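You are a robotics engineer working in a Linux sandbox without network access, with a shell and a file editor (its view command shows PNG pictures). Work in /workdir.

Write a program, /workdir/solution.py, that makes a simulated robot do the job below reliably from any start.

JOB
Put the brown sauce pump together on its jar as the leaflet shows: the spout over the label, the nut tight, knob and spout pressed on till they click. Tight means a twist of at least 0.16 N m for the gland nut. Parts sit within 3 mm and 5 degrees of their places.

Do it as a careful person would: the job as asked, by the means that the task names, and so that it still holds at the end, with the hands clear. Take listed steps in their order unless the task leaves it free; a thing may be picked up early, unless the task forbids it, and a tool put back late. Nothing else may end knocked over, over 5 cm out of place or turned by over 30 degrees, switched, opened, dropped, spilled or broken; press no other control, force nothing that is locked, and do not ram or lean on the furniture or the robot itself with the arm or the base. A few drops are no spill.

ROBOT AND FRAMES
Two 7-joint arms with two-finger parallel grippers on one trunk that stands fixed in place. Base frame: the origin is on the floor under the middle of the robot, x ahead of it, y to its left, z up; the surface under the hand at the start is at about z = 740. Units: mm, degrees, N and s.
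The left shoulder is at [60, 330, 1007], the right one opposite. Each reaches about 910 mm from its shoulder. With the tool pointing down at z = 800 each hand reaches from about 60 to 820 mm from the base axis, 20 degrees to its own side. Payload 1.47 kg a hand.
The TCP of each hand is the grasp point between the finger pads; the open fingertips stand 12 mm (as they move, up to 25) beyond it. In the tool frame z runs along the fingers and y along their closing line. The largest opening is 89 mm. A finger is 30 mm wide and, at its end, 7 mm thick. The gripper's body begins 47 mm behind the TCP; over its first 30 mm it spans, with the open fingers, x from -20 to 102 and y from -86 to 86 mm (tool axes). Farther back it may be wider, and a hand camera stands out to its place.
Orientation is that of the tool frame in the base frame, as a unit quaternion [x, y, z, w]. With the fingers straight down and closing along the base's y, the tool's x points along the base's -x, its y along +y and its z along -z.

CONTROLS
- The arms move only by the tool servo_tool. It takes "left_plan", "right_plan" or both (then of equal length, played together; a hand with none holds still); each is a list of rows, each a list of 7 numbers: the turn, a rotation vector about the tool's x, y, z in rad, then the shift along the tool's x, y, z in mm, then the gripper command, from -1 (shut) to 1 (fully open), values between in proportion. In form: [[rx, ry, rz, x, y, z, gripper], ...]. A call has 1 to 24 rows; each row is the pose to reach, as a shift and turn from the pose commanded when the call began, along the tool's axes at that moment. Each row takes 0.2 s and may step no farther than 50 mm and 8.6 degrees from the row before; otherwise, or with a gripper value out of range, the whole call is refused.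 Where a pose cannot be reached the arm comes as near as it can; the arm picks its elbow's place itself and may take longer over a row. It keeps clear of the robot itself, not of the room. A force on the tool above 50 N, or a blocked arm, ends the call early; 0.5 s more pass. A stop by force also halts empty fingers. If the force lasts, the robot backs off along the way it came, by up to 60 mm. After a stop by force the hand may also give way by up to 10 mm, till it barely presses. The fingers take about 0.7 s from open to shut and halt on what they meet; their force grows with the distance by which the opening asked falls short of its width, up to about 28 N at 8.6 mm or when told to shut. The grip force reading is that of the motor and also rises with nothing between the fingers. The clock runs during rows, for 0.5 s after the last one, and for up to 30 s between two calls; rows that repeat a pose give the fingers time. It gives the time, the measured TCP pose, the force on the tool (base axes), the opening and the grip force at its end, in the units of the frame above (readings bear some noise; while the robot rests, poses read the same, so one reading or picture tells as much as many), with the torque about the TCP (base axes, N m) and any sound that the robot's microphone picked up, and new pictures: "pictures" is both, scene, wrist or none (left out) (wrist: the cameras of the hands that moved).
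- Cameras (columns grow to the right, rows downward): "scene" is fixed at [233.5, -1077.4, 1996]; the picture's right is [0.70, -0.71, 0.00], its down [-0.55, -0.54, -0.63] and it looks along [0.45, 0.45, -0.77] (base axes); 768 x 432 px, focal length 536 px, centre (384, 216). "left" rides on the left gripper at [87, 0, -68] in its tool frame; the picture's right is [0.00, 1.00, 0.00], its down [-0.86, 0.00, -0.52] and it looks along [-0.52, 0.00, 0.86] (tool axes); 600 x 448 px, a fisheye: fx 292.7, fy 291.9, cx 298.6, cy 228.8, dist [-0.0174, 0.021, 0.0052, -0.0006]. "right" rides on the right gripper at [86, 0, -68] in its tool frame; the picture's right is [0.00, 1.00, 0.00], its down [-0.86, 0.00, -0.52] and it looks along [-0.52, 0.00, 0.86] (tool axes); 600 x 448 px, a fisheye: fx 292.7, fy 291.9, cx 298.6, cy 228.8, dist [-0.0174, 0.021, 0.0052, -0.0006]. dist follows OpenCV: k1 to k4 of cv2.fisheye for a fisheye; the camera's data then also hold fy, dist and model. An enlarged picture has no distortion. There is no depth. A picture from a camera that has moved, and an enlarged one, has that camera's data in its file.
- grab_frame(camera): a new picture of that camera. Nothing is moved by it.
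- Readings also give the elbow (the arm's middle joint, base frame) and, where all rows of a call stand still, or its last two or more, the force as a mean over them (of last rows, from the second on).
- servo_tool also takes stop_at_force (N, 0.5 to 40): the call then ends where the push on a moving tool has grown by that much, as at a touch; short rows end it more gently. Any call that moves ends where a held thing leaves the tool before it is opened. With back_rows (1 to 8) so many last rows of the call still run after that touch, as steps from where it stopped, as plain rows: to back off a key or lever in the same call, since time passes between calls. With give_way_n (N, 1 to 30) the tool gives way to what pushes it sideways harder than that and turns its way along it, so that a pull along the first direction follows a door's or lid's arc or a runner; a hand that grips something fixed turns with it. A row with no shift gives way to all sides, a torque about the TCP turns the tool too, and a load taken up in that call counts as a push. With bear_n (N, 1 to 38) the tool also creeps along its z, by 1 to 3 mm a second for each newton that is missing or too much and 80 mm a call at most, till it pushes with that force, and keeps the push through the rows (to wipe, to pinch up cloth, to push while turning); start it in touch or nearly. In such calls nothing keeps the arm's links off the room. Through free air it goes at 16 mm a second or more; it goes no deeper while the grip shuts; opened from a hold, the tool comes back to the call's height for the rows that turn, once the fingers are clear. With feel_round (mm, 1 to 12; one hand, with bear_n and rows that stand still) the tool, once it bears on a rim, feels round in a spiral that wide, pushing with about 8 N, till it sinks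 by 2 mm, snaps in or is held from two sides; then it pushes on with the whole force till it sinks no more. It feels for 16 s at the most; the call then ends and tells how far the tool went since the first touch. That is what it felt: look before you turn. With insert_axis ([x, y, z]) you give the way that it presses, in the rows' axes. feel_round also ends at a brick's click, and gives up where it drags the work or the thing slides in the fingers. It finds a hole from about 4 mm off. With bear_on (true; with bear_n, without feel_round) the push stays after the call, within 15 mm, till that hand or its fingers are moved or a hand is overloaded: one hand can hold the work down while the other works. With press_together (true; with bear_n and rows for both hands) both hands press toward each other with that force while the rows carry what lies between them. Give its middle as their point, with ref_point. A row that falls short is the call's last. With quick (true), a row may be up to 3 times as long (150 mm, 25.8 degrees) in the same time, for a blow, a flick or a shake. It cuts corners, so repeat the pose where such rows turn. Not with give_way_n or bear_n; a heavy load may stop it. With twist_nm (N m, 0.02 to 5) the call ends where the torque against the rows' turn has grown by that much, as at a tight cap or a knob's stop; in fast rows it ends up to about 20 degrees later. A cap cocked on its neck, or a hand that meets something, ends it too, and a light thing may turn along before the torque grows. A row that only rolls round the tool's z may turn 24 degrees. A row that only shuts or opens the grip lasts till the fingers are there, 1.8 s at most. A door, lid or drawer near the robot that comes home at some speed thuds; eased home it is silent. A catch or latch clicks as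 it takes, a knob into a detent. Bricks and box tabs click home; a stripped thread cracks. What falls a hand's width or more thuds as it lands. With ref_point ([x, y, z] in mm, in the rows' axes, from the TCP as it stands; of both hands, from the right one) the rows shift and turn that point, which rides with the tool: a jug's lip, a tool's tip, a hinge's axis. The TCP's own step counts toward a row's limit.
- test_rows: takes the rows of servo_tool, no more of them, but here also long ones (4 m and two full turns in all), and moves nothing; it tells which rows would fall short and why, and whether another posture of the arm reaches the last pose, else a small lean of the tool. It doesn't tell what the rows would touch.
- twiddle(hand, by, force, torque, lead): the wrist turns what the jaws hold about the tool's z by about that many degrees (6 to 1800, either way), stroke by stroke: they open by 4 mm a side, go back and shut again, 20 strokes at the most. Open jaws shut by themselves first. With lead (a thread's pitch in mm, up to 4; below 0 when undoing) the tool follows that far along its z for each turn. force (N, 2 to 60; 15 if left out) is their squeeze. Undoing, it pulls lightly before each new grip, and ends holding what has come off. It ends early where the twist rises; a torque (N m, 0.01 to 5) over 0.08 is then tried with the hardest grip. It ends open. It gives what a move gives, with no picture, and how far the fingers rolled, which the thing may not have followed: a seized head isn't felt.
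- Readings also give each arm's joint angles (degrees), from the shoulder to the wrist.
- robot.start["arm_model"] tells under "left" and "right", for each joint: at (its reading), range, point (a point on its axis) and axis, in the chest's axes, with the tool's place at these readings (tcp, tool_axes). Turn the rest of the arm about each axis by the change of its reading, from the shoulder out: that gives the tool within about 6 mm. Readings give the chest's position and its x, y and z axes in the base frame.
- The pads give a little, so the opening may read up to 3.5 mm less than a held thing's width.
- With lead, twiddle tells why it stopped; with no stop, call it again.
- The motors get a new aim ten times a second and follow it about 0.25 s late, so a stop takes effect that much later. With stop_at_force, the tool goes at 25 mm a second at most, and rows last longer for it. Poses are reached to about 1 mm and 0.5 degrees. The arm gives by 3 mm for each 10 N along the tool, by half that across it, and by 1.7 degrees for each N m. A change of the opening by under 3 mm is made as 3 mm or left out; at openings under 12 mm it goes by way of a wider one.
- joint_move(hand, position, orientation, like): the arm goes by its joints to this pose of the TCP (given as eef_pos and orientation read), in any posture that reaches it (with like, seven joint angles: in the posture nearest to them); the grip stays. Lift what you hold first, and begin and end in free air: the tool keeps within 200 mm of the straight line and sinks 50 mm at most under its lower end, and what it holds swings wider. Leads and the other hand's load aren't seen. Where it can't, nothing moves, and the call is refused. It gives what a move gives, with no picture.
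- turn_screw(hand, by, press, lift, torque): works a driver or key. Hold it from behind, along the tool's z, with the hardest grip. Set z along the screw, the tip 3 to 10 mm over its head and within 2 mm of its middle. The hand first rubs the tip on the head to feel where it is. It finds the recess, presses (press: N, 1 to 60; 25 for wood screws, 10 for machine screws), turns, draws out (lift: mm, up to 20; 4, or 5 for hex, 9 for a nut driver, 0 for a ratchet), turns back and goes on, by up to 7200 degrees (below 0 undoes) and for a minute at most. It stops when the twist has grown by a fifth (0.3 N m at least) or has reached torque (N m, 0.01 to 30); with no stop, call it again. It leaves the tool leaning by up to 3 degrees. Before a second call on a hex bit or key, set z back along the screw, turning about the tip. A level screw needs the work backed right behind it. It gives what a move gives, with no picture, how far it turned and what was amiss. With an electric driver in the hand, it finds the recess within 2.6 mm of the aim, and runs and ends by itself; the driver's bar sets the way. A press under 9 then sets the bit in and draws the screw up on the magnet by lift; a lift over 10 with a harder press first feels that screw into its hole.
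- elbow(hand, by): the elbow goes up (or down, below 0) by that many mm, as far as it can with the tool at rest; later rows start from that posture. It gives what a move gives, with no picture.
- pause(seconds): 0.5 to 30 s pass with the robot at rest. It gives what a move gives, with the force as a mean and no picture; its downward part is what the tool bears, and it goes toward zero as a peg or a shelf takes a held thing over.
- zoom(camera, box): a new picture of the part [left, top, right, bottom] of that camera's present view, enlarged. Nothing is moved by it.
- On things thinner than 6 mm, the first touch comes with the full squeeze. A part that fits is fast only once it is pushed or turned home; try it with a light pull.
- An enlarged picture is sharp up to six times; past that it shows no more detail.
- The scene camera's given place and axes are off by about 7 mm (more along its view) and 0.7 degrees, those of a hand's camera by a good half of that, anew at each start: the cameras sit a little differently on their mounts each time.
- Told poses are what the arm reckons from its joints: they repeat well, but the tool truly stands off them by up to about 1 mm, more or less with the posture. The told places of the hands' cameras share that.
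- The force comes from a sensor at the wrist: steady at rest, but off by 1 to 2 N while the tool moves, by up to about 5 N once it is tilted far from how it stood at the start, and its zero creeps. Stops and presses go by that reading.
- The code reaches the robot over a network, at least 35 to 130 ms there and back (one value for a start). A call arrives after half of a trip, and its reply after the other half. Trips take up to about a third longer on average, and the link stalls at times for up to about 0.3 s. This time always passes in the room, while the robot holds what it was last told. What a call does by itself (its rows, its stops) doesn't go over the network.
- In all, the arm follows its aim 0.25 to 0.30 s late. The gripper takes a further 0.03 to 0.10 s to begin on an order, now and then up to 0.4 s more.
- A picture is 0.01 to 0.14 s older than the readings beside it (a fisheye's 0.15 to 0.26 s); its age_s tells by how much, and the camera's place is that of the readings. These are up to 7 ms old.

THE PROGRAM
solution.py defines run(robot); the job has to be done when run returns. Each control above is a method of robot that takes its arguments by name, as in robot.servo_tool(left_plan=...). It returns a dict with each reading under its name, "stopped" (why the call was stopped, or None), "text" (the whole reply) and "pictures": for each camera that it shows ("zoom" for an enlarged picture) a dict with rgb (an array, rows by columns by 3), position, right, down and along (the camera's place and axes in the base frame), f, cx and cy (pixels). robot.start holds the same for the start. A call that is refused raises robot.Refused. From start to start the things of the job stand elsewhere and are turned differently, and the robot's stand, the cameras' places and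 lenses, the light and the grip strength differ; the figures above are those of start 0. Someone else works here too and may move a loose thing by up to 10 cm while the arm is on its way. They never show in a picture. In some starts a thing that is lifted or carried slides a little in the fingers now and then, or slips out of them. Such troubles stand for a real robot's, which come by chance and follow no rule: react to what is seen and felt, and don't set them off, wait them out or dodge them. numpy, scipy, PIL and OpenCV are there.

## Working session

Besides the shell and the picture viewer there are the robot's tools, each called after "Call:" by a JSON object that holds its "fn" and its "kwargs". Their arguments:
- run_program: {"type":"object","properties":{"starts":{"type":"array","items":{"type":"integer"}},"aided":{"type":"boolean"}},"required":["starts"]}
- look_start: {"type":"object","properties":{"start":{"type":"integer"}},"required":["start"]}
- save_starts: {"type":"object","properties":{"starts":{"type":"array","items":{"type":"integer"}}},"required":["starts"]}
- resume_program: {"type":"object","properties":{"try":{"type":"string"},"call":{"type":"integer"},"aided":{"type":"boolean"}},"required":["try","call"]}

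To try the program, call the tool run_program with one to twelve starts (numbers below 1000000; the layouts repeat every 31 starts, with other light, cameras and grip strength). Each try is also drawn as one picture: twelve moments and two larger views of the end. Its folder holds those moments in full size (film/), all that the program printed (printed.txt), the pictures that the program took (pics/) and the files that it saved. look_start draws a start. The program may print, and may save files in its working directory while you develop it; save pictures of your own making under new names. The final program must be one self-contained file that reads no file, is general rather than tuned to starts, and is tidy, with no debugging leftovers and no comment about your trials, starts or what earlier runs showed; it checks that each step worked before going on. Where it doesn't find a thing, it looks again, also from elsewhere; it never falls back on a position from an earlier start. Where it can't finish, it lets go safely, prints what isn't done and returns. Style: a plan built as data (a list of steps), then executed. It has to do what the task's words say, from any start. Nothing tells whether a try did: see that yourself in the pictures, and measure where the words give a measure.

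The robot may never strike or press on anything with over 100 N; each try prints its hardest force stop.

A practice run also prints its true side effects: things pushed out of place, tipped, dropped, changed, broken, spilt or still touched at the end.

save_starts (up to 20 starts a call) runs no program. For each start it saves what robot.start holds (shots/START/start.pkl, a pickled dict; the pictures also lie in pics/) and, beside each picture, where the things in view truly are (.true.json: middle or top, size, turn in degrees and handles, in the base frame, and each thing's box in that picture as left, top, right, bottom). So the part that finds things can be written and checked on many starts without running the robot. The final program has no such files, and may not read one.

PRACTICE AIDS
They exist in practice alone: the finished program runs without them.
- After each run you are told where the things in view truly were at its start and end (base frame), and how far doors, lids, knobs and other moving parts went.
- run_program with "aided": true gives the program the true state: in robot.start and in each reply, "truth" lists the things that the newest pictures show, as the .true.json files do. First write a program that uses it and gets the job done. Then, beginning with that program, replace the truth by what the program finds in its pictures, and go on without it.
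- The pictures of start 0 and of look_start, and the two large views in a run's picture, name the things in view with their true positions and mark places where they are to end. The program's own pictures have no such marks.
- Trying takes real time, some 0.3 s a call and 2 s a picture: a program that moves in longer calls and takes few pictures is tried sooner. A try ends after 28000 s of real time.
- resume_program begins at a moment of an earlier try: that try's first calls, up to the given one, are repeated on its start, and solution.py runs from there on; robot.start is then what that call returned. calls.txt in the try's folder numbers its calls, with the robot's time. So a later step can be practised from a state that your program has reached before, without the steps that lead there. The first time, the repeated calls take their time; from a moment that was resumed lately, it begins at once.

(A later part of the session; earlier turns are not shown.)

```bash
cd /workdir; cat dev/a_vision.py; cat dev/z_dev.py; cat dev/mk.py; cat dev/sm.py
```

```text
from collections import namedtuple
from dataclasses import dataclass

import cv2
import numpy as np
from scipy.optimize import least_squares
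from scipy.spatial.transform import Rotation

UP = np.array([0.0, 0.0, 1.0])


# ---------------------------------------------------------------- geometry

class Pose:
    """A rigid placement: rotation matrix R and position p in mm."""

    def __init__(self, p=(0, 0, 0), R=None):
        self.p = np.array(p, float)
        self.R = np.eye(3) if R is None else np.array(R, float)

    def __mul__(self, other):
        return Pose(self(other.p), self.R @ other.R)

    def __call__(self, points):
        return np.asarray(points, float) @ self.R.T + self.p

    def inverse(self):
        return Pose(-self.R.T @ self.p, self.R.T)

    def shifted(self, by):
        return Pose(self.p + by, self.R)

    def nudged(self, step):
        """Shifted by step[:3] and turned about its own origin by step[3:] degrees."""
        return Pose(self.p + step[:3], turn(step[3:]) @ self.R)

    @property
    def yaw(self):
        return np.degrees(np.arctan2(-self.R[0, 1], self.R[1, 1]))

    @property
    def tilt(self):
        return np.degrees(np.arccos(min(1.0, abs(self.R[2, 2]))))


def turn(degrees):
    return Rotation.from_rotvec(np.asarray(degrees, float), degrees=True).as_matrix()


def upright(p, yaw=0.0):
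    return Pose(p, turn([0, 0, yaw]))


def pointing_down(p, yaw=0.0):
    return Pose(p, turn([0, 0, yaw]) @ np.diag([-1.0, 1.0, -1.0]))


def wrap(angle, period=360.0):
    return (angle + period / 2) % period - period / 2


def unit(v):
    return v / (np.linalg.norm(v, axis=-1, keepdims=True) + 1e-12)


def apart(a, b):
    """The level distance between two points."""
    return float(np.hypot(a[0] - b[0], a[1] - b[1]))


def fingertip(width):
    """How far the fingertips stand beyond the TCP: they swing on 55 mm links."""
    return np.sqrt(55.0 ** 2 - (width / 2 - 9.0) ** 2) - 29.5


# ---------------------------------------------------------------- shapes
# A shape gives the points and directions of the edges that it shows to an eye.

class Turned:
    """A solid of revolution. Its (radius, height) profile runs from the foot up and over the top."""

    def __init__(self, *profile, at=(0, 0, 0), plain=()):
        self.profile = np.array(profile, float)
        self.at = np.array(at, float)
        self.plain = plain
        self.section = np.zeros((4 * int(self.profile[:, 1].max()) + 9, 4 * int(self.profile[:, 0].max()) + 9), np.uint8)
        cv2.fillPoly(self.section, [np.round(self.profile * 4 + [0, 2]).astype(np.int32)], 1)
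        self.section = cv2.erode(self.section, np.ones((3, 3), np.uint8))

    def edges(self, eye, spacing):
        eye = eye - self.at
        sides = np.roll(self.profile, -1, 0) - self.profile
        normals = unit(sides[:, ::-1] * [1, -1])
        points, directions = [], []
        for i, (r, z) in enumerate(self.profile):
            if r > 0 and i not in self.plain:
                a = np.linspace(0, 2 * np.pi, max(12, int(2 * np.pi * r / spacing)), endpoint=False)
                radial = np.stack([np.cos(a), np.sin(a), 0 * a], 1)
                ring = r * radial + z * UP
                below, above = (((n[0] * radial + n[1] * UP) * (eye - ring)).sum(1) > 0 for n in normals[[i - 1, i]])
                shown = (below != above) | (below & above & (normals[i - 1] @ normals[i] < 0.65))
                points.append(ring[shown])
                directions.append(np.cross(UP, radial[shown]))
            if abs(sides[i, 0]) < 0.01 and sides[i, 1] > 4 and np.hypot(*eye[:2]) > 2 * r > 0:
                heights = np.arange(z + 1, z + sides[i, 1] - 0.9, spacing)[:, None]
                for sign in (1, -1):
                    a = np.arctan2(eye[1], eye[0]) + sign * np.arccos(r / np.hypot(*eye[:2]))
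                    points.append([r * np.cos(a), r * np.sin(a), 0] + heights * UP)
                    directions.append(0 * heights + UP)
        return np.vstack(points) + self.at, np.vstack(directions)

    def contains(self, points):
        q = points - self.at
        rows = np.clip(np.round(q[..., 2] * 4 + 2), 0, self.section.shape[0] - 1).astype(int)
        columns = np.clip(np.round(np.hypot(q[..., 0], q[..., 1]) * 4), 0, self.section.shape[1] - 1).astype(int)
        return self.section[rows, columns] > 0


class Block:
    """An upright box with round corners; with a wall's thickness, an open one with a round rim."""

    def __init__(self, half_x, half_y, corner, foot, top, wall=0.0):
        self.core = np.array([half_x - corner, half_y - corner, 0.0])
        self.corner, self.foot, self.top, self.wall = corner, foot, top, wall

    def outline(self, spacing):
        """Points round the box at height 0, and the outward direction at each."""
        bases, outward = [], []
        for along, across in (np.eye(3)[[0, 1]], np.eye(3)[[1, 0]]):
            steps = np.linspace(-1, 1, int(self.core @ along / spacing) + 2)[:, None] * self.core * along
            for sign in (1, -1):
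                bases.append(steps + sign * self.core * across)
                outward.append(0 * steps + sign * across)
        a = np.radians([30, 60, 120, 150, 210, 240, 300, 330])
        outward.append(np.stack([np.cos(a), np.sin(a), 0 * a], 1))
        bases.append(np.sign(outward[-1]) * self.core)
        return np.vstack(bases) + self.corner * np.vstack(outward), np.vstack(outward)

    def edges(self, eye, spacing):
        rim, outward = self.outline(spacing)
        directions = np.cross(UP, outward)
        facing = (unit(eye - rim) * outward).sum(1) > 0.15
        edges = [(rim[facing] + self.foot * UP, directions[facing])]
        if self.wall:
            bead = rim - self.wall / 2 * outward + (self.top - self.wall / 2) * UP
            sideways = unit(np.cross(directions, eye - bead))
            for flank in (sideways, -sideways):
                shown = flank[:, 2] > -0.3
                edges.append(((bead + self.wall / 2 * flank)[shown], directions[shown]))
        else:
            edges.append((rim + self.top * UP, directions))
        return (np.vstack(v) for v in zip(*edges))

    def outside(self, points):
        """How far points lie outside the box, seen from above."""
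        return np.linalg.norm(np.maximum(np.abs(points[..., :2]) - self.core[:2], 0), axis=-1) - self.corner

    def contains(self, points):
        return (self.outside(points) < -0.4) & (points[..., 2] > self.foot) & (points[..., 2] < self.top - 0.4 - 2 * self.wall)


class Pipe:
    """A round tube along a chain of points."""

    def __init__(self, radius, *path):
        self.radius, self.path = radius, np.array(path, float)

    def edges(self, eye, spacing):
        points, directions = [], []
        for a, b in zip(self.path, self.path[1:]):
            count = max(1, int(np.linalg.norm(b - a) / spacing))
            middles = a + (np.arange(count)[:, None] + 0.5) / count * (b - a)
            sideways = np.cross(unit(b - a), unit(eye - middles))
            clear = np.linalg.norm(sideways, axis=1) > 0.3
            for sign in (1, -1):
                points.append((middles + sign * self.radius * unit(sideways))[clear])
                directions.append((0 * middles + unit(b - a))[clear])
        return np.vstack(points), np.vstack(directions)

    def contains(self, points):
        inside = np.zeros(points.shape[:-1], bool)
        for a, b in zip(self.path, self.path[1:]):
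            t = np.clip((points - a) @ (b - a) / ((b - a) @ (b - a)), 0, 1)
            inside |= np.linalg.norm(points - a - t[..., None] * (b - a), axis=-1) < self.radius - 0.4
        return inside


class Sphere:
    def __init__(self, radius):
        self.radius = radius

    def edges(self, eye, spacing):
        centre = self.radius * UP
        sight = unit(eye - centre)
        u = unit(np.cross(sight, [0.0, 1.0, 0.2]))
        a = np.linspace(0, 2 * np.pi, 32, endpoint=False)[:, None]
        radial = np.cos(a) * u + np.sin(a) * np.cross(sight, u)
        return centre + self.radius * radial, np.cross(sight, radial)

    def contains(self, points):
        return np.zeros(points.shape[:-1], bool)


def hidden(shapes, points, eye):
    """Which of the points the shapes hide from the eye."""
    steps = np.cumsum(np.linspace(0.6, 4.0, 60))[:, None, None]
    sight = points + steps * unit(eye - points)
    return np.any([shape.contains(sight).any(0) for shape in shapes], 0)


# ---------------------------------------------------------------- pictures

class View:
    """A hand camera's picture, with the pose of the tool and of the camera on it."""

    def __init__(self, picture, tool, mount, width):
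        self.lens, self.tool, self.mount, self.width = picture, tool, mount, width
        self.rgb = picture["rgb"]
        smooth = cv2.GaussianBlur(np.sqrt(self.rgb.astype(np.float32) + 6), (0, 0), 1.1)
        self.slopes = [cv2.Sobel(smooth, cv2.CV_32F, dx, 1 - dx, scale=1 / 8) for dx in (1, 0)]
        self.grain = max(0.02, float(np.percentile(np.sqrt(sum(s ** 2 for s in self.slopes).sum(2)), 35)))

    @property
    def eye(self):
        return self.tool(self.mount.p)

    def pixels(self, points, mount=None):
        return project(self.lens, (self.tool * (mount or self.mount)).inverse()(points))

    def sample(self, image, pixels):
        flat = pixels.reshape(-1, 2).astype(np.float32)
        padded = np.resize(flat, (-(-len(flat) // 1000), 1000, 2))
        values = cv2.remap(image, padded, None, cv2.INTER_LINEAR)
        return values.reshape(padded.shape[0] * 1000, -1)[:len(flat)].reshape(*pixels.shape[:-1], -1)

    def contrast(self, pixels, normals):
        """The change of colour across and along edges, in units of the picture's grain."""
        du, dv = (self.sample(s, pixels) for s in self.slopes)
        nu, nv = normals[..., :1], normals[..., 1:]
        return (np.linalg.norm(du * nu + dv * nv, axis=-1) / self.grain,
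                np.linalg.norm(dv * nu - du * nv, axis=-1) / self.grain)

    def edge_field(self, blur):
        """The directions of the picture's edges as double angles, scaled from 0 to 1 by how plain they are."""
        smooth = cv2.GaussianBlur(np.sqrt(self.rgb.astype(np.float32) + 6), (0, 0), blur)
        du, dv = (cv2.Sobel(smooth, cv2.CV_32F, dx, 1 - dx, scale=2.5 * blur / 8) for dx in (1, 0))
        return np.dstack([(du * du - dv * dv).sum(2), 2 * (du * dv).sum(2)]) / ((du * du + dv * dv).sum(2)[..., None] + 1)

    def likeness(self, colour):
        """How like a colour each pixel is, from 0 to 1. Hue counts for much and brightness for little."""
        mix = np.array([[1 / 3, 1 / 3, 1 / 3], [1, -1, 0], [0, -1, 1]]) / [[0.55], [0.15], [0.17]]
        gap = np.log((cv2.blur(self.rgb, (3, 3)) + 10.0) / (np.array(colour) + 10.0)) @ mix.T
        return np.exp(-(gap ** 2).sum(2) / 2).astype(np.float32)

    def normals(self, points, directions):
        """The pixels of edge points, the edges' normals there, and the pixels per mm."""
        pixels = self.pixels(points)
        along = unit(self.pixels(points + 0.1 * directions) - pixels)
        across = unit(np.cross(directions, points - self.eye))
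        normals = along[..., ::-1] * [1, -1]
        return pixels, normals, np.abs(((self.pixels(points + across) - pixels) * normals).sum(-1)) + 1e-6

    def sees(self, points):
        """Which points lie in the picture, and not behind the gripper."""
        pixels = self.pixels(points)
        size = np.array(self.rgb.shape[1::-1])
        clear = ((pixels > 4) & (pixels < size - 5)).all(-1)
        eye, ray = self.mount.p, self.tool.inverse()(points) - self.mount.p
        clear &= unit(ray) @ self.mount.R[:, 2] > 0.48
        tip = fingertip(self.width)
        for x in (15.5, 8.0, 0.0, -8.0, -15.5):
            t = (x - eye[0]) / np.minimum(ray[..., 0], -1e-6)
            y, z = np.abs(eye[1] + t * ray[..., 1]) - self.width / 2, eye[2] + t * ray[..., 2]
            finger = (y > -0.6) & (((y < 8) & (z < tip + 0.8)) | ((y < 15) & (z < tip - 7)))
            clear &= ~((t < 1) & (finger | ((y > -3) & (z < tip - 36)) | (z < -38)))
        return clear


def project(lens, points):
    """The pixels of points that are given in the camera's frame."""
    if lens.get("model") == "fisheye":
        radius = np.hypot(points[..., 0], points[..., 1]) + 1e-9
        angle = np.arctan2(radius, points[..., 2])
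        scale = angle * np.polyval([*lens["dist"][::-1], 1.0], angle ** 2) / radius
    else:
        scale = 1 / np.maximum(points[..., 2], 1e-3)
    focal = [lens["f"], lens.get("fy", lens["f"])]
    return points[..., :2] * scale[..., None] * focal + [lens["cx"] - 0.5, lens["cy"] - 0.5]


def shown_edges(shapes, pose, view, spacing, screens=()):
    """The edges of a thing that a view shows, in the thing's frame. Screens are (shapes, pose) in the way."""
    eye = pose.inverse()(view.eye)
    points, directions = (np.vstack(v) for v in zip(*(shape.edges(eye, spacing) for shape in shapes)))
    keep = view.sees(pose(points)) & ~hidden(shapes, points, eye)
    for screen, place in screens:
        keep &= ~hidden(screen, (place.inverse() * pose)(points), place.inverse()(view.eye))
    return points[keep], directions[keep]


def match_edges(shapes, pose, view, reach, screens=()):
    """Pairs each edge point of a thing with the best edge of the picture within reach (mm)."""
    points, directions = shown_edges(shapes, pose, view, 1.5, screens)
    if not len(points):
        return points, np.zeros((0, 2)), np.zeros((0, 2)), np.zeros(0), np.zeros(0)
    pixels, normals, scale = view.normals(pose(points), directions @ pose.R.T)
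    span = np.maximum(reach * scale, 1.8)[:, None]
    steps = np.linspace(-1, 1, 2 * int(span.max() * 1.5) + 3)
    across, along = view.contrast(pixels[:, None] + (span * steps)[..., None] * normals[:, None], normals[:, None])
    peak = np.zeros(across.shape, bool)
    peak[:, 1:-1] = (across[:, 1:-1] >= across[:, :-2]) & (across[:, 1:-1] > across[:, 2:])
    merit = np.where(peak & (across > 2.5) & (across > 1.8 * along), np.sqrt(across) * np.exp(-steps ** 2), 0)
    best, rows = np.clip(merit.argmax(1), 1, len(steps) - 2), np.arange(len(points))
    a, b, c = (across[rows, best + k] for k in (-1, 0, 1))
    offset = steps[best] + np.clip((a - c) / np.minimum(2 * (a - 2 * b + c), -1e-6), -1, 1) * (steps[1] - steps[0])
    weight = np.where(merit[rows, best] > 0, np.minimum(b / 8, 1.0), 0.0)
    return points, pixels + span * offset[:, None] * normals, normals, scale, weight


Fit = namedtuple("Fit", "pose support count")


def fit_edges(shapes, start, views, slack, reach=2.0, screens=(), pivot=(0, 0, 0), mount_slack=(0,) * 6):
    """Fits a thing's edges to the views. With mount_slack, it also corrects the camera's mount in them.

    A slack is the expected error of the six values of a pose, which turns about the pivot; zero holds a value fixed.
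    The support is the share of the edges that were found.
    """
    slack = np.array([slack, mount_slack], float)
    free, pivot, mount = slack > 0, Pose(pivot), views[0].mount

    def placed(x):
        steps = np.zeros(slack.shape)
        steps[free] = x * slack[free]
        return (start * pivot).nudged(steps[0]) * pivot.inverse(), mount.nudged(steps[1])

    def misses(pose, camera, view, points, targets, normals, scale):
        return ((view.pixels(pose(points), camera) - targets) * normals).sum(1) / scale

    def residuals(x, matches, tolerance):
        poses, terms = placed(x), [x]
        for *match, weight in matches:
            miss = misses(*poses, *match) / tolerance
            terms.append(np.sqrt(weight) * miss / np.sqrt(1 + miss ** 2 / 2))
        return np.concatenate(terms)

    x = np.zeros(free.sum())
    while True:
        pose, camera = placed(x)
        for view in views:
            view.mount = camera
        matches = [(view, *match_edges(shapes, pose, view, max(reach, 0.7), screens)) for view in views]
        if reach < 0.5:
            break
        x = least_squares(residuals, x, args=(matches, max(reach / 3, 0.2)), xtol=1e-4, ftol=1e-4, max_nfev=12).x
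        reach *= 0.65
    found = np.concatenate([(np.abs(misses(pose, camera, *m[:-1])) < np.maximum(0.4, 0.7 / m[4])) & (m[5] > 0)
                            for m in matches])
    return Fit(pose, found.sum() / max(len(found), 15), len(found))


def sweep(thing, view, rest, radius, yaws, step, count=3, screens=()):
    """The likeliest places of a thing, shifted from the pose rest by up to radius and turned by one of the yaws."""
    blur = max(0.55 * step * view.lens["f"] / np.linalg.norm(rest.p - view.eye), 1.0)
    field = view.edge_field(blur)
    likeness = view.likeness(thing.colour) if thing.colour else None
    tiles = int(radius / 40) + 1
    middles = (np.arange(tiles) + 0.5) / tiles * 2 * radius - radius
    span = np.arange(-round(radius / tiles / step), round(radius / tiles / step) + 1) * step
    offsets = np.array([[x, y, 0] for x in span for y in span])
    results = []
    for middle in ([x, y, 0] for x in middles for y in middles):
        for yaw in yaws:
            pose = rest.nudged(np.r_[middle, 0, 0, yaw])
            points, directions = shown_edges(thing.shapes, pose, view, max(thing.radius / 6, 2.0), screens)
            if len(points) < 10:
                continue
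            u, v = view.normals(pose(points), directions @ pose.R.T)[1].T
            along = view.sample(field, view.pixels(pose(points) + offsets[:, None]))
            scores = (along * np.stack([u * u - v * v, 2 * u * v], 1)).sum((1, 2)) / (len(points) + 10)
            if thing.colour:
                scores *= 0.25 + 0.75 * view.sample(likeness, view.pixels(pose(thing.patch) + offsets[:, None])).mean((1, 2))
            results += [(scores[k], pose.shifted(offsets[k])) for k in np.argsort(-scores)[:25]]
    best = []
    for score, pose in sorted(results, key=lambda result: -result[0]):
        if score > 0.08 and len(best) < count and all(apart(pose.p, other.p) > 3 * step for _, other in best):
            best.append((score, pose))
    return best


# ================= dev layer
import pickle, sys, time as _time, traceback
np.set_printoptions(suppress=True,precision=1,linewidth=200)
LOG=open('log.txt','w',buffering=1); ST=dict(n=0,t=0,T={},T0={},calls=0,step='',robot=None)
def log(*a): print(f"[{ST['t']:.0f} #{ST['calls']}]",*a,file=LOG)
KEY={'jar':'jar','lid':'lid','seal':'seal','barrel':'barrel','ball':'ball','spring':'spring','plunger':'plunger','rod guide':'guide','gland nut':'nut','knob':'knob','spout':'spout','peg board':'peg','drying board':'drying'}
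def key(n): w=n.split(); return w[-2] if w[-1]=='board' else w[-1]
def tdesc(t): return f"{t['centre'][:2]} z{t['foot_top_z']} yaw {t['yaw']} tilt {t['tilt']}"
class Spy:
    def __init__(s,r): s.r=r; s.start=r.start; s.Refused=r.Refused; s.take(r.start)
    def take(s,rep):
        ST['t']=rep.get('time',ST['t'])
        if 'truth' in rep: ST['T']={key(t['name']):t for t in rep['truth']}
    def __getattr__(s,name):
        def f(**k):
            rep=getattr(s.r,name)(**k); ST['calls']+=1; s.take(rep)
            ex=[l[:200] for l in rep['text'].split('\n') if l.strip() and not l.startswith(('left_','right_','time','chest','picture','stopped in row')) and 'joints allow' not in l and name not in('zoom','grab_frame','pause')]
            opts={a:b for a,b in k.items() if 'plan' not in a and a not in('camera','box','seconds')}
            h='left' if 'left_plan' in k or k.get('hand')=='left' else 'right'
            if ex or (rep.get('stopped') and 'stop_at_force' not in opts) or (opts and 'stop_at_force' not in opts): log('     .',name,opts,'p',rep[h+'_eef_pos'],'F',rep[h+'_force'],'Tz',rep[h+'_wrist_torque'][2],'w',rep[h+'_grip_width'],'|',(rep.get('stopped') or '')[:110],ex)
            elif rep.get('stopped'): log('     . touch',rep[h+'_eef_pos'],'F',rep[h+'_force'],'' if 'as much as was asked' in rep['stopped'] else rep['stopped'])
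            return rep
        return f
ALL=[JAR,LID,SEAL,BARREL,BALL,SPRING,PLUNGER,GUIDE,NUT,KNOB,SPOUT,PEG_BOARD,DRYING_BOARD]
_fit=fit_edges
def fit_edges(shapes,start,views,slack,reach=2.0,screens=(),**k):
    f=_fit(shapes,start,views,slack,reach,screens,**k); th=[t for t in ALL if t.shapes is shapes]; n=KEY[th[0].name] if th else '?'
    v=views[0]; held=not v.tool.p.any(); caller=sys._getframe(1).f_code.co_name
    if caller.startswith('<'): caller=sys._getframe(2).f_code.co_name
    if not hasattr(v,'num'):
        ST['n']+=1; v.num=ST['n']; v.best=-1
        if KEEP: pickle.dump(([(w.lens,vars(w.tool),vars(w.mount),w.width) for w in views],n,vars(start),[([KEY[t.name] for t in ALL if t.shapes is sh][0],vars(p)) for sh,p in screens],ST['T']),open(f'v{v.num:03d}_{n}_{caller}.pkl','wb'))
    if f.support>v.best:
        v.best=f.support; cv2.imwrite(f'v{v.num:03d}_{n}_{caller}.jpg',overlay(v,[(shapes,f.pose)],600,screens)[:,:,::-1])
    d=f.pose.p-start.p; rv=Rotation.from_matrix(f.pose.R@start.R.T).as_rotvec(degrees=True); t=ST['T'].get(n)
    log(f'   v{v.num} {caller} {n} sup {f.support:.2f} n {f.count} p',f.pose.p,'yaw %.1f'%f.pose.yaw,'d',d,rv,'TRUE '+tdesc(t) if t else '')
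    return f
_sweep=sweep
def sweep(thing,view,rest,radius,*a,**k):
    t=_time.process_time(); r=_sweep(thing,view,rest,radius,*a,**k)
    if radius>30 or not r or r[0][0]<0.25:
        tt=ST['T'].get(KEY[thing.name]); log('   sweep',thing.name,radius,'%.1fs'%(_time.process_time()-t),[('%.2f'%s,p.p.round().tolist(),round(p.yaw)) for s,p in r],'TRUE '+tdesc(tt) if tt else '')
    return r
def spy(cls,name,after=None):
    f=getattr(cls,name)
    def g(s,*a,**k):
        r=f(s,*a,**k); log('  ',name,after(s,r,*a) if after else r); return r
    setattr(cls,name,g)
spy(Job,'enter',lambda s,r,h,m,d:f'probe {r} mouth {m} foot {(h.pose*h.hold).p} F {h.force}')
spy(Job,'close_on',lambda s,r,h,t,g,*a:f'{h.name} {t.name} w {h.width} yaw {h.yaw_of(g):.0f} lean {g.tilt:.0f} reach {h.reach_left(g):.0f} err {h.pose.p-g.p} F {h.force}')
spy(Hand,'open_to',lambda s,r,w:f'{w:.0f} -> w {s.width} sq {s.squeeze} p {s.pose.p} F {s.force}')
spy(Job,'shows_label'); spy(Job,'press_home',lambda s,r,h,*a:f'{r} F {h.force} foot {(h.pose*h.hold).p if h.part else h.pose.p}')
spy(Job,'slide_jar',lambda s,r,route,spins:f'{[p.p for p in route]} {spins}')
_lg=Job.let_go
def _let_go(s,h,*a): log('   let_go foot',(h.pose*h.hold).p,'F',h.force); return _lg(s,h,*a)
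Job.let_go=_let_go
def world(robot,job):
    T={}
    for cam in ('scene',):
        robot.grab_frame(camera=cam); T.update(ST['T'])
    for n,t in T.items():
        o=ST['T0'].get(n)
        if o and (np.abs(np.array(o['centre'])-t['centre']).max()>2.5 or abs(o['tilt']-t['tilt'])>3): log('  WORLD',n,tdesc(o),'->',tdesc(t))
        ST['T0'][n]=t
_run=run
def run(robot):
    aided='truth' in robot.start; robot=Spy(robot)
    for k,(title,action,*args) in enumerate(PLAN):
        def wrapped(job,*a,title=title,action=action):
            log('==',title)
            try: action(job,*a)
            except Setback as e: log('!! SETBACK',e); raise
            except Exception: log(traceback.format_exc()); raise
            finally:
                if aided: world(robot,job)
            if not (job.left.part or job.right.part):
                pickle.dump(dict(poses={t.name:vars(p) for t,p in job.poses.items()},built=[t.name for t in job.built],mounts=[vars(job.left.mount),vars(job.right.mount)],call=ST['calls']),open(f'state{[s[0] for s in PLAN0].index(title):02d}.pkl','wb'))
        PLAN[k]=(title,wrapped,*args)
    if RESUME:
        st=RESUME; by={t.name:t for t in ALL}; init=Job.__init__
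        robot.start['pictures']={k:robot.r.grab_frame(camera=k)['pictures'][k] for k in('left','right')}
        def new(s,r):
            init(s,r); s.poses={by[n]:Pose(**p) for n,p in st['poses'].items()}; s.built=[by[n] for n in st['built']]; s.left.mount,s.right.mount=[Pose(**m) for m in st['mounts']]
        Job.__init__=new; del PLAN[:st['step']+1]
    if UPTO: del PLAN[[s[0] for s in PLAN].index(PLAN0[UPTO][0])+1:]
    _run(robot)
    log('END')
PLAN0=list(PLAN)
"""mk.py [final] [upto=N] [resume=runs/xxx/stateNN.pkl] [attempts=N] [keep=0]"""
import sys,pickle
a=dict(x.split('=') if '=' in x else (x,'1') for x in sys.argv[1:]); D='/workdir/dev/'
s=''.join(open(D+f).read() for f in('a_vision.py','b_hand.py','c_things.py','d_job.py'))
if 'final' not in a:
    res=None
    if 'resume' in a:
        res=pickle.load(open(a['resume'],'rb')); res['step']=int(a['resume'][-6:-4]); print('resume at call',res['call'])
        conv=lambda v:{k:conv(x) for k,x in v.items()} if isinstance(v,dict) else [conv(x) for x in v] if isinstance(v,list) else v.tolist() if hasattr(v,'tolist') else v
        res=conv(res)
    s+=open(D+'dbg.py').read()+f"\nKEEP={a.get('keep',1)}; UPTO={a.get('upto',0)}; RESUME={res!r}\n"+(f"ATTEMPTS={a['attempts']}\n" if 'attempts' in a else '')+open(D+'z_dev.py').read()
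    if 'tail' in a: s+='\n'+open(D+a['tail']).read()
open('/workdir/solution.py','w').write(s); compile(s,'solution.py','exec')
"""short summary of the logs of a run number"""
import sys,glob,re
for d in sorted(glob.glob(f'/workdir/runs/{sys.argv[1]}_start*'),key=lambda d:int(d.split('start')[1])):
    print('#####',d.split('/')[-1]); step=''; touches=0; o=[]
    for l in (x for x in open(d+"/log.txt") if x[0]=="[" or "Error" in x and not print(x)):
        t,l=(l.rstrip().split("] ",1)+[""])[:2]; t+=']'; s=l.strip()
        if s.startswith('=='): step=s[3:]; touches=0
        elif s.startswith('. touch'):
            touches+=1
            if len(s.split(']')[-1])>3: print(t,step,'|',s[:170])
        elif s.startswith('enter'): o.append(f"{step.split()[2] if step.split()[1]=='the' else step}:{touches}"); touches=0
        elif s.startswith(('!!','Traceback','END')) or 'Error' in s: print(t,step,'|',s[:170])
        elif s.startswith('WORLD'):
            n=s.split()[1]
            if n not in step and not(n=='jar' and 'jar' in step): print(t,step,'|',s[:150])
        elif s.startswith('. ') and not re.search(r"heard: (thud|snap)'\]|twiddle|torque grew",s): print(t,step,'|',s[:260])
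    print('   touches',' '.join(o))
```

```bash
cd /workdir; ls shots | head -40 | tr '\n' ' '; python3 - <<'E'
import pickle,glob,numpy as np
for d in sorted(glob.glob('shots/*'),key=lambda d:int(d.split('/')[1])):
    s=pickle.load(open(d+'/start.pkl','rb'))
    print(d,[(np.round(s[h+'_eef_pos']).tolist(),np.round(s[h+'_joint angles']).astype(int).tolist()) for h in('left','right')], s['left_orientation'], s['chest position'] if 'chest position' in s else '')
print(s.keys())
print(s['arm_model'])
E
ls runs | tail -12; ls runs/025_start4
```

```text
0 1 10 11 12 13 14 15 16 17 18 19 2 3 4 5 6 7 8 9 shots/0 [([419.0, 197.0, 1057.0], [38, -20, -15, 121, -5, 78, -155]), ([361.0, -152.0, 1083.0], [59, -27, -22, 122, -10, 84, -140])] [0.0, 1.0, 0.0, 0.001] [0.1, -0.2, 1006.9]
shots/1 [([312.0, 641.0, 1030.0], [-31, -16, -18, 122, -5, 73, 133]), ([381.0, -91.0, 1092.0], [46, -15, -8, 112, -2, 83, -141])] [-0.001, 1.0, -0.002, -0.001] [-0.1, 0.0, 1006.9]
shots/2 [([434.0, 160.0, 1028.0], [40, -13, -14, 120, -3, 73, -153]), ([413.0, -209.0, 1022.0], [79, -33, -48, 127, -25, 78, -138])] [0.001, 1.0, 0.002, -0.001] [-0.1, -0.1, 1007.2]
shots/3 [([370.0, 128.0, 1109.0], [61, -22, -22, 114, -8, 87, -139]), ([437.0, -152.0, 1028.0], [83, -20, -50, 119, -16, 75, -141])] [-0.001, 1.0, 0.0, 0.0] [-0.1, 0.1, 1006.7]
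shots/4 [([445.0, 128.0, 1029.0], [52, -9, -23, 116, -4, 73, -149]), ([443.0, -250.0, 1015.0], [92, -45, -60, 123, -38, 84, -135])] [0.0, 1.0, 0.0, 0.0] [-0.0, 0.1, 1007.1]
shots/5 [([444.0, 129.0, 1054.0], [48, -9, -19, 112, -3, 77, -150]), ([400.0, -234.0, 1085.0], [77, -38, -43, 120, -25, 90, -139])] [0.0, 1.0, 0.0, -0.001] [0.1, 0.1, 1006.9]
shots/6 [([418.0, 199.0, 1079.0], [64, -24, -35, 117, -14, 83, -147]), ([418.0, -198.0, 1060.0], [81, -31, -47, 120, -22, 83, -139])] [0.0, 1.0, 0.0, 0.0] [0.1, 0.0, 1007.0]
shots/7 [([425.0, 183.0, 1015.0], [39, -17, -15, 126, -4, 71, -154]), ([370.0, -128.0, 1100.0], [59, -22, -20, 116, -8, 86, -139])] [0.0, 1.0, 0.0, 0.0] [0.0, -0.1, 1007.0]
shots/8 [([423.0, 190.0, 1041.0], [39, -18, -15, 123, -5, 75, -154]), ([430.0, -170.0, 1013.0], [83, -24, -51, 123, -19, 73, -140])] [0.0, 1.0, 0.001, 0.0] [-0.0, -0.1, 1007.0]
shots/9 [([489.0, 82.0, 1084.0], [17, 4, 14, 94, -1, 83, -149]), ([385.0, -257.0, 1106.0], [75, -42, -40, 119, -26, 95, -139])] [0.0, 1.0, 0.0, 0.0] [0.1, 0.0, 1007.0]
shots/10 [([346.0, 184.0, 1105.0], [52, -32, -18, 122, -9, 89, -143]), ([363.0, -146.0, 1084.0], [59, -26, -22, 121, -9, 84, -139])] [0.0, 1.0, 0.0, 0.0] [0.1, -0.1, 1007.0]
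shots/11 [([373.0, 119.0, 1084.0], [61, -21, -22, 117, -8, 83, -139]), ([419.0, -266.0, 1114.0], [88, -44, -49, 111, -32, 99, -137])] [0.0, 1.0, 0.0, 0.0] [0.0, -0.1, 1007.2]
shots/12 [([430.0, 168.0, 1025.0], [70, -20, -41, 122, -13, 74, -145]), ([376.0, -110.0, 1115.0], [56, -18, -17, 110, -5, 87, -140])] [0.0, 1.0, 0.0, 0.0] [-0.0, -0.2, 1007.0]
shots/13 [([369.0, 132.0, 1111.0], [61, -23, -22, 114, -8, 87, -139]), ([404.0, -225.0, 1070.0], [77, -36, -44, 121, -24, 87, -139])] [0.001, 1.0, 0.0, 0.0] [-0.1, -0.1, 1006.9]
shots/14 [([360.0, 292.0, 1106.0], [67, -46, -36, 122, -25, 98, -143]), ([376.0, -110.0, 1084.0], [54, -19, -16, 116, -5, 82, -140])] [0.004, 1.0, -0.001, -0.001] [-0.2, -0.1, 1006.9]
shots/15 [([370.0, 128.0, 1092.0], [61, -23, -22, 117, -8, 84, -139]), ([415.0, -206.0, 1024.0], [79, -33, -48, 126, -24, 78, -138])] [0.0, 1.0, 0.0, 0.0] [0.0, 0.1, 1007.0]
shots/16 [([446.0, 254.0, 1041.0], [71, -28, -49, 121, -21, 79, -150]), ([429.0, -174.0, 1056.0], [84, -26, -50, 117, -20, 81, -139])] [0.0, 1.0, -0.001, 0.001] [-0.0, -0.1, 1006.9]
shots/17 [([420.0, 196.0, 1079.0], [38, -19, -15, 117, -5, 81, -155]), ([426.0, -183.0, 1068.0], [83, -28, -48, 117, -20, 83, -139])] [0.0, 1.0, 0.0, 0.0] [0.1, -0.0, 1006.9]
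shots/18 [([412.0, 212.0, 1025.0], [83, -37, -50, 126, -28, 80, -136]), ([377.0, -108.0, 1109.0], [56, -18, -18, 111, -5, 86, -140])] [0.0, 1.0, 0.001, 0.0] [0.2, -0.2, 1006.8]
shots/19 [([461.0, 655.0, 1060.0], [-29, 8, -11, 93, 2, 80, 140]), ([411.0, -213.0, 1071.0], [79, -34, -45, 120, -23, 86, -139])] [0.0, 1.0, 0.0, 0.0] [-0.0, 0.0, 1007.0]
dict_keys(['stopped', 'text', 'time', 'left_eef_pos', 'left_orientation', 'left_force', 'left_wrist_torque', 'left_grip_width', 'left_grip_force', 'left_joint angles', 'left_elbow', 'right_eef_pos', 'right_orientation', 'right_force', 'right_wrist_torque', 'right_grip_width', 'right_grip_force', 'right_joint angles', 'right_elbow', 'chest position', 'chest axes', 'pictures', 'arm_model'])
{'left': {'at': [-28.83, 7.48, -11.13, 92.83, 1.48, 79.83, 139.85], 'range': [[-175.0, 175.0], [-116.0, 118.0], [-175.0, 175.0], [-3.0, 181.0], [-175.0, 175.0], [-95.0, 178.0], [-175.0, 175.0]], 'point': [[60.0, 330.0, 0.0], [60.0, 330.0, 0.0], [93.4, 348.4, 290.5], [133.3, 381.9, 283.8], [402.8, 606.4, 299.6], [402.8, 606.4, 299.6], [460.9, 655.4, 202.6]], 'axis': [[0.0, 0.0, -1.0], [-0.4822, 0.876, 0.0], [-0.114, -0.0627, -0.9915], [-0.6408, 0.7673, 0.0251], [-0.7527, -0.6343, 0.1765], [-0.6445, 0.7646, -0.0003], [-0.0003, 0.0001, 1.0]], 'slides': [False, False, False, False, False, False, False], 'tcp': [461.0, 655.4, 52.8], 'tool_axes': [[-1.0, 0.0004, -0.0003], [0.0004, 1.0, -0.0001], [0.0003, -0.0001, -1.0]]}, 'right': {'at': [78.93, -33.66, -45.04, 119.7, -23.21, 85.86, -139.11], 'range': [[-175.0, 175.0], [-116.0, 118.0], [-175.0, 175.0], [-3.0, 181.0], [-175.0, 175.0], [-95.0, 178.0], [-175.0, 175.0]], 'point': [[60.0, -330.0, 0.0], [60.0, -330.0, 0.0], [28.8, -489.4, 243.9], [71.2, -466.2, 264.4], [353.3, -262.3, 310.8], [353.3, -262.3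, 310.8], [410.8, -212.6, 213.8]], 'axis': [[0.0, 0.0, 1.0], [-0.9814, 0.1921, 0.0], [-0.1065, -0.5439, 0.8323], [-0.5803, 0.7137, 0.3922], [0.7541, 0.6528, -0.0722], [-0.6546, 0.756, -0.0009], [0.0006, -0.0007, -1.0]], 'slides': [False, False, False, False, False, False, False], 'tcp': [410.9, -212.7, 64.0], 'tool_axes': [[-1.0, 0.0001, -0.0006], [0.0001, 1.0, -0.0007], [0.0006, -0.0007, -1.0]]}}
019_start5
019_start9
020_start0
022_start0
023_start0
024_start0
025_start1
025_start2
025_start3
025_start4
025_start5
025_start6
calls.txt
film
film.png
log.txt
pics
printed.txt
solution.py
state00.pkl
v001_barrel_recognise.jpg
v001_barrel_recognise.pkl
v002_barrel_recognise.jpg
v002_barrel_recognise.pkl
v003_barrel_recognise.jpg
v003_barrel_recognise.pkl
v004_barrel_recognise.jpg
v004_barrel_recognise.pkl
v005_barrel_recognise.jpg
v005_barrel_recognise.pkl
v006_barrel_recognise.jpg
v006_barrel_recognise.pkl
v007_barrel_recognise.jpg
v007_barrel_recognise.pkl
v008_barrel_recognise.jpg
v008_barrel_recognise.pkl
v009_barrel_recognise.jpg
v009_barrel_recognise.pkl
v010_barrel_recognise.jpg
v010_barrel_recognise.pkl
v011_barrel_recognise.jpg
v011_barrel_recognise.pkl
v012_barrel_recognise.jpg
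v012_barrel_recognise.pkl
v013_barrel_recognise.jpg
v013_barrel_recognise.pkl
v014_barrel_recognise.jpg
v014_barrel_recognise.pkl
v015_barrel_recognise.jpg
v015_barrel_recognise.pkl
v016_barrel_recognise.jpg
v016_barrel_recognise.pkl
v017_barrel_recognise.jpg
v017_barrel_recognise.pkl
v018_barrel_recognise.jpg
v018_barrel_recognise.pkl
v019_barrel_recognise.jpg
v019_barrel_recognise.pkl
v020_barrel_recognise.jpg
v020_barrel_recognise.pkl
v021_barrel_recognise.jpg
v021_barrel_recognise.pkl
```

```bash
cd /workdir; cat dev/lib.py dev/ed.py dev/dbg.py; python3 dev/sm.py 025; head -60 runs/025_start2/log.txt | cut -c1-220
```

```text
import pickle,glob,time,sys
for f in ('a_vision','c_things','dbg'): exec(open(f'/workdir/dev/{f}.py').read())
np.set_printoptions(suppress=True,precision=2,linewidth=170)
def kept(f,m):
    lens,tool,w=pickle.load(open(f,'rb'))[:3]; return View(lens,Pose(**tool),m,w)
def tp(T,n):
    t=T[n]; return upright([*t['centre'][:2],t['foot_top_z'][0]],t['yaw'])
ALL=[JAR,LID,SEAL,BARREL,BALL,SPRING,PLUNGER,GUIDE,NUT,KNOB,SPOUT,PEG_BOARD,DRYING_BOARD]
TH=dict(zip('jar lid seal barrel ball spring plunger guide nut knob spout peg drying'.split(),ALL))
def loadv(f):
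    vs,n,start,screens,T=pickle.load(open(f,'rb'))
    return [View(l,Pose(**t),Pose(**m),w) for l,t,m,w in vs],n,Pose(**start),[(TH[k].shapes,Pose(**p)) for k,p in screens],T
def sub(f,*pairs):
    f='/workdir/dev/'+f; s=open(f).read()
    for a,b in zip(pairs[::2],pairs[1::2]):
        assert s.count(a)==1,(s.count(a),a); s=s.replace(a,b)
    open(f,'w').write(s)
def between(f,a,b,new):
    f='/workdir/dev/'+f; s=open(f).read(); assert s.count(a)==1,(s.count(a),a)
    i=s.index(a); j=s.index(b,i); open(f,'w').write(s[:i]+new+s[j:])
import pickle, glob, os
def load_view(f,mount):
    r=pickle.load(open(f,'rb')); pic=list(r['pictures'].values())[0]
    p,R=pic['tool']; return View(pic,Pose(p,R),mount,pic['width'])
def overlay(view,items,size=400,screens=(),crop=False):
    im=view.rgb.copy(); k=size/im.shape[1]; im=(255*(im/255.)**0.75).astype(np.uint8); o=np.zeros(2)
    if crop:
        sh,pose=items[0]; pts,_=shown_edges(sh,pose,view,1.5)
        if len(pts):
            u=view.pixels(pose(pts)); c=(u.min(0)+u.max(0))/2; h=(u.max(0)-u.min(0)).max()*0.6+6
            o=c-h; k=size/(2*h)
    im=cv2.warpAffine(im,np.array([[k,0,(0.5-o[0])*k-0.5],[0,k,(0.5-o[1])*k-0.5]]),(size,size if crop else int(im.shape[0]*k)),flags=cv2.INTER_CUBIC)
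    for sh,pose in items:
        pts,t,n,s,w=match_edges(sh,pose,view,0.7,screens)
        if not len(pts): continue
        u=view.pixels(pose(pts)); ok=(np.abs(((u-t)*n).sum(1)/s)<np.maximum(0.4,0.7/s))&(w>0)
        for q,g in zip((u+0.5-o)*k-0.5,ok):
            cv2.circle(im,(int(q[0]*16),int(q[1]*16)),14,(0,255,0) if g else (255,0,255),-1,cv2.LINE_AA,4)
    return im
def tile(name,ims,cols=4):
    h=max(i.shape[0] for i in ims); w=max(i.shape[1] for i in ims); rows=(len(ims)+cols-1)//cols
    M=np.zeros((rows*h,cols*w,3),np.uint8)
    for k,i in enumerate(ims): M[(k//cols)*h:(k//cols)*h+i.shape[0],(k%cols)*w:(k%cols)*w+i.shape[1]]=i
    cv2.imwrite(name,M[:,:,::-1])
##### 025_start1
[30 #18] true the left camera | . servo_tool {} p [403.6, 469.6, 935.3] F [-0.3, -0.4, 0.1] Tz 0.0 w 88.9 |  ['left hand out of reach, approached as far as the arm can: row 9 (row 9: joint 2, 7 at its end (1 is at the shoulder); short by 5.0 mm and 7.0 degrees)']
[32 #21] true the left camera | . servo_tool {} p [403.2, 469.9, 936.4] F [0.0, -0.1, -0.1] Tz 0.01 w 88.9 |  ['left hand out of reach, approached as far as the arm can: row 1 (row 1: joint 2, 7 at its end (1 is at the shoulder); short by 5.0 mm and 8.0 degrees)']
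[34 #24] true the left camera | . servo_tool {} p [402.3, 469.7, 937.6] F [-0.1, -0.1, 0.1] Tz 0.0 w 88.9 |  ['left hand out of reach, approached as far as the arm can: row 1 (row 1: joint 2, 7 at its end (1 is at the shoulder); short by 5.0 mm and 8.0 degrees)']
[72 #56] stand the jar ready | . servo_tool {} p [564.0, 166.5, 915.2] F [0.0, -0.3, 0.2] Tz 0.0 w 29.7 |  ['left hand out of reach, approached as far as the arm can: row 2 (row 2: joint 7 at its end (1 is at the shoulder); short by 2.0 mm and 5.0 degrees)']
[73 #57] stand the jar ready | . servo_tool {'stop_at_force': 5} p [564.0, 166.6, 915.2] F [-0.1, -0.1, 0.0] Tz 0.01 w 29.7 |  ['left hand out of reach, approached as far as the arm can: row 1 (row 1: joint 7 at its end (1 is at the shoulder); short by 4.0 mm and 8.0 degrees)']
[73 #57] stand the jar ready | Traceback (most recent call last):
   touches 
##### 025_start2
[359 #281] stand the plunger on the spring | . servo_tool {} p [717.9, -235.6, 879.1] F [-0.1, -0.1, -0.1] Tz 0.0 w 0.0 | stopped in row 4 (right hand): the held thing left the tool; the commanded pose is now the measured one []
[359 #281] stand the plunger on the spring | !! SETBACK the plunger has slipped out of the fingers
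[671 #494] take the hands away | END
   touches lid:0 seal:0 barrel:0 ball:0 spring:2 plunger:0 guide:0 guide:0 nut:0 knob:0 spout:0
##### 025_start3
[634 #445] take the hands away | END
   touches lid:1 seal:0 barrel:0 ball:0 spring:0 plunger:0 guide:0 guide:2 nut:0 knob:0 spout:0
##### 025_start4
[48 #38] true the left camera | !! SETBACK the barrel is not to be seen
[78 #69] true the left camera | !! SETBACK the barrel is not to be seen
[109 #100] true the left camera | !! SETBACK the barrel is not to be seen
[109 #101] true the left camera | END
   touches 
##### 025_start5
[642 #449] take the hands away | END
   touches lid:0 seal:0 barrel:0 ball:0 spring:0 plunger:2 guide:0 guide:0 nut:0 knob:0 spout:0
##### 025_start6
[48 #38] true the left camera | !! SETBACK the barrel is not to be seen
[79 #69] true the left camera | !! SETBACK the barrel is not to be seen
[110 #100] true the left camera | !! SETBACK the barrel is not to be seen
[110 #101] true the left camera | END
   touches 
[0 #0] == look over the table
[6 #6]    sweep drying board 200 1.7s [('0.44', [625.0, 355.0, 740.0], -90)] TRUE [629.0, 354.0] z[740.0, 768.0] yaw -91.0 tilt 0
[6 #6]    sweep peg board 200 1.6s [('0.55', [615.0, -187.0, 740.0], -87)] TRUE [625.0, -186.0] z[740.0, 782.0] yaw -87.0 tilt 0
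[6 #6]    sweep jar 200 2.4s [('0.39', [648.0, 133.0, 740.0], 170)] TRUE [648.0, 131.0] z[740.0, 835.0] yaw 171.0 tilt 0
[6 #6]    sweep jar 200 2.6s [('0.48', [638.0, 123.0, 740.0], 170)] TRUE [648.0, 131.0] z[740.0, 835.0] yaw 171.0 tilt 0
[6 #6]    sweep barrel 230 0.5s [('0.49', [498.0, 482.0, 740.0], 0)] TRUE [502.0, 480.0] z[740.0, 855.0] yaw 62.0 tilt 0
[6 #7] == true the left camera
[21 #11]    v1 recognise barrel sup 0.43 n 336 p [500.1 480.5 740. ] yaw -0.0 d [-0.2 -0.   0. ] [0. 0. 0.] TRUE [502.0, 480.0] z[740.0, 855.0] yaw 62.0 tilt 0
[21 #11]    v1 recognise barrel sup 0.32 n 334 p [497.  479.7 740. ] yaw -0.0 d [-0.4  0.2  0. ] [0. 0. 0.] TRUE [502.0, 480.0] z[740.0, 855.0] yaw 62.0 tilt 0
[24 #14]    sweep barrel 140 0.4s [('0.39', [499.0, 482.0, 740.0], 0), ('0.22', [504.0, 483.0, 740.0], 0)] TRUE [502.0, 480.0] z[740.0, 855.0] yaw 62.0 tilt 0
[28 #17]    v2 recognise barrel sup 0.48 n 337 p [499.7 481.8 740. ] yaw -0.0 d [-0.3 -0.1  0. ] [0. 0. 0.] TRUE [502.0, 480.0] z[740.0, 855.0] yaw 62.0 tilt 0
[28 #17]    v2 recognise barrel sup 0.35 n 335 p [497.8 480.7 740. ] yaw -0.0 d [ 0.8 -0.2  0. ] [0. 0. 0.] TRUE [502.0, 480.0] z[740.0, 855.0] yaw 62.0 tilt 0
[30 #20]    v3 recognise barrel sup 0.51 n 333 p [499.4 481.2 740. ] yaw -0.0 d [0.  0.1 0. ] [0. 0. 0.] TRUE [502.0, 480.0] z[740.0, 855.0] yaw 62.0 tilt 0
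[30 #20]    v3 recognise barrel sup 0.32 n 330 p [496.5 479.7 740. ] yaw -0.0 d [ 0.2 -0.4  0. ] [0. 0. 0.] TRUE [502.0, 480.0] z[740.0, 855.0] yaw 62.0 tilt 0
[46 #35]    v4 true_camera barrel sup 0.82 n 1649 p [501.8 479.5 740. ] yaw -0.0 d [0.4 0.1 0. ] [0. 0. 0.] TRUE [502.0, 480.0] z[740.0, 855.0] yaw 62.0 tilt 0
[46 #36] == true the right camera
[56 #41]    v5 recognise guide sup 1.00 n 117 p [ 520.4 -190.2  760. ] yaw -87.0 d [-0.4  0.4  0. ] [0. 0. 0.] TRUE [525.0, -191.0] z[760.0, 776.0] yaw -87.0 tilt 0
[56 #41]    v5 recognise guide sup 0.44 n 117 p [ 518.1 -189.5  760. ] yaw -87.0 d [0.3 0.1 0. ] [0. 0. 0.] TRUE [525.0, -191.0] z[760.0, 776.0] yaw -87.0 tilt 0
[71 #56]    v6 true_camera guide sup 0.96 n 606 p [ 524.  -191.5  760. ] yaw -87.0 d [ 0.  -0.3  0. ] [0. 0. 0.] TRUE [525.0, -191.0] z[760.0, 776.0] yaw -87.0 tilt 0
[71 #57] == stand the jar ready
[82 #62]    v7 recognise jar sup 0.69 n 227 p [647.9 130.1 739.1] yaw 171.2 d [ 0.6 -0.8 -0.9] [0.  0.  1.2] TRUE [648.0, 131.0] z[740.0, 835.0] yaw 171.0 tilt 0
[82 #62]    v7 recognise jar sup 0.62 n 227 p [644.5 126.2 742.3] yaw 171.0 d [-1.4 -0.1  2.3] [0. 0. 1.] TRUE [648.0, 131.0] z[740.0, 835.0] yaw 171.0 tilt 0
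[85 #65]    v8 recognise jar sup 0.70 n 217 p [647.3 130.2 739.3] yaw -8.9 d [-0.6  0.2  0.2] [ 0.   0.  -0.1] TRUE [648.0, 131.0] z[740.0, 835.0] yaw 171.0 tilt 0
[85 #65]    v8 recognise jar sup 0.62 n 218 p [646.4 125.5 739.6] yaw -9.0 d [ 0.  -0.   0.5] [ 0.   0.  -0.1] TRUE [648.0, 131.0] z[740.0, 835.0] yaw 171.0 tilt 0
[95 #69]    open_to 0 -> w 4.7 sq 27.2 p [657.4 194.9 829.1] F [1.1 1.3 0. ]
[95 #69]    close_on left jar w 4.7 yaw 171 lean 0 reach 105 err [ 0.   0.5 -0.2] F [1.1 1.3 0. ]
[105 #71]    let_go foot [393.8  32.8 740.4] F [-1.1 -2.3 -5.1]
[106 #72]    open_to 28 -> w 28.1 sq 0.1 p [459.6  34.1 830.6] F [ 0.  -0.1  0. ]
[107 #73]    slide_jar [array([521.4,  82.5, 739.6]), array([395.,  35., 740.])] [np.float64(-81.1764624912795)]
[114 #77]    v9 recognise jar sup 0.88 n 227 p [395.   32.6 740.2] yaw -89.6 d [-0.2 -0.3 -0.2] [0.  0.  0.2] TRUE [396.0, 34.0] z[740.0, 835.0] yaw 91.0 tilt 0
[114 #77]    v9 recognise jar sup 0.74 n 227 p [394.9  37.1 740.7] yaw -89.4 d [ 1.1 -0.3  0.2] [-0.  -0.   0.4] TRUE [396.0, 34.0] z[740.0, 835.0] yaw 91.0 tilt 0
[117 #80]    shows_label False
[120 #83]    v10 recognise jar sup 0.79 n 211 p [394.5  32.9 740.1] yaw -89.4 d [-0.5  0.4 -0.1] [0.  0.  0.2] TRUE [396.0, 34.0] z[740.0, 835.0] yaw 91.0 tilt 0
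[120 #83]    v10 recognise jar sup 0.61 n 210 p [394.5  37.6 741.1] yaw -89.4 d [-0.5 -1.   0.9] [0.  0.  0.2] TRUE [396.0, 34.0] z[740.0, 835.0] yaw 91.0 tilt 0
[133 #89]    open_to 0 -> w 4.7 sq 26.6 p [459.8  32.8 829.9] F [ 0.1 -0.2 -0.2]
[133 #89]    close_on right jar w 4.7 yaw -269 lean 0 reach 177 err [ 0.3 -0.8 -0.2] F [ 0.1 -0.2 -0.2]
[142 #91]    let_go foot [395.9  33.9 740.9] F [ 1.6 -0.9 -0.2]
[143 #92]    open_to 28 -> w 28.1 sq 0.0 p [330.6  35.1 831.6] F [ 0.1 -0.3 -0.4]
[144 #93]    slide_jar [array([395.,  35., 740.])] [np.float64(179.6219486900309), np.float64(-180.3780513099691)]
[148 #96]    v11 recognise jar sup 0.74 n 227 p [395.9  34.1 740.6] yaw 89.6 d [-0.1  0.1 -0.3] [ 0.   0.  -0.2] TRUE [396.0, 34.0] z[740.0, 835.0] yaw -90.0 tilt 0
[148 #96]    v11 recognise jar sup 0.56 n 227 p [396.   38.7 741.7] yaw 89.6 d [1.5 0.3 0.8] [ 0.  -0.  -0.2] TRUE [396.0, 34.0] z[740.0, 835.0] yaw -90.0 tilt 0
[151 #99]    shows_label True
[151 #100]   WORLD jar [648.0, 131.0] z[740.0, 835.0] yaw 171.0 tilt 0 -> [396.0, 34.0] z[740.0, 835.0] yaw -90.0 tilt 0
[151 #100] == lay the lid on the jar
[159 #104]    v12 recognise lid sup 0.85 n 484 p [673.7 332.2 762.1] yaw -91.4 d [-0.5 -0.1  2.1] [0.  0.  0.6] TRUE [674.0, 333.0] z[760.0, 788.0] yaw -91.0 tilt 0
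[159 #104]    v12 recognise lid sup 0.29 n 486 p [673.7 328.7 760.6] yaw -96.3 d [1.1 0.9 0.6] [0.  0.  1.7] TRUE [674.0, 333.0] z[760.0, 788.0] yaw -91.0 tilt 0
[165 #108]    open_to 0 -> w 39.6 sq 28.3 p [696.1 331.8 800.7] F [-0.4  0.2  0.3]
[165 #108]    close_on left lid w 39.6 yaw 20 lean 0 reach 84 err [0.4 0.1 0.2] F [-0.4  0.2  0.3]
[171 #112]    v13 see_held lid sup 0.88 n 409 p [20.1  7.5 39.5] yaw 110.7 d [-0.9 -0.4  0.9] [-0.  -2.3 -0.5] TRUE [397.0, 144.0] z[876.0, 911.0] yaw -90.0 tilt 2
[172 #114]    v14 recognise jar sup 0.88 n 139 p [395.3  34.1 740.3] yaw -90.5 d [-0.5  0.1 -0.3] [ 0.   0.  -0.1] TRUE [396.0, 34.0] z[740.0, 835.0] yaw -90.0 tilt 0
[172 #114]    v14 recognise jar sup 0.84 n 134 p [395.4  38.3 740.3] yaw -90.5 d [ 1.  -0.3 -0.2] [ 0.   0.  -0.1] TRUE [396.0, 34.0] z[740.0, 835.0] yaw -90.0 tilt 0
[182 #123]    enter probe [0. 0. 0.] mouth [395.3  34.1 835.3] foot [395.2  33.6 828.5] F [ 0.   0.1 -0.8]
[183 #124]      . touch [417.9, 34.0, 867.3] F [0.1, 0.0, -1.5] 
[183 #124]    let_go foot [395.2  33.8 828.5] F [ 0.1  0.  -1.5]
[184 #125]    open_to 56 -> w 56.2 sq 0.0 p [418.   33.8 867.4] F [ 0.3 -0.5  0. ]
[187 #129]    v15 confirm lid sup 0.81 n 481 p [395.2  33.9 827.5] yaw -90.3 d [-0.1 -0.3  0.2] [0.  0.  0.2] TRUE [396.0, 34.0] z[827.0, 855.0] yaw -90.0 tilt 0
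[187 #130]   WORLD lid [674.0, 333.0] z[760.0, 788.0] yaw -91.0 tilt 0 -> [396.0, 34.0] z[827.0, 855.0] yaw -90.0 tilt 0
[187 #130] == put the seal in the neck
[194 #134]    v16 recognise seal sup 1.00 n 194 p [ 520.6 -121.4  760. ] yaw -87.0 d [0.4 0.3 0. ] [0. 0. 0.] TRUE [521.0, -121.0] z[760.0, 771.0] yaw -87.0 tilt 0
[194 #134]    v16 recognise seal sup 0.51 n 196 p [ 520.8 -120.2  760. ] yaw -87.0 d [-0.4 -1.5  0. ] [0. 0. 0.] TRUE [521.0, -121.0] z[760.0, 771.0] yaw -87.0 tilt 0
```

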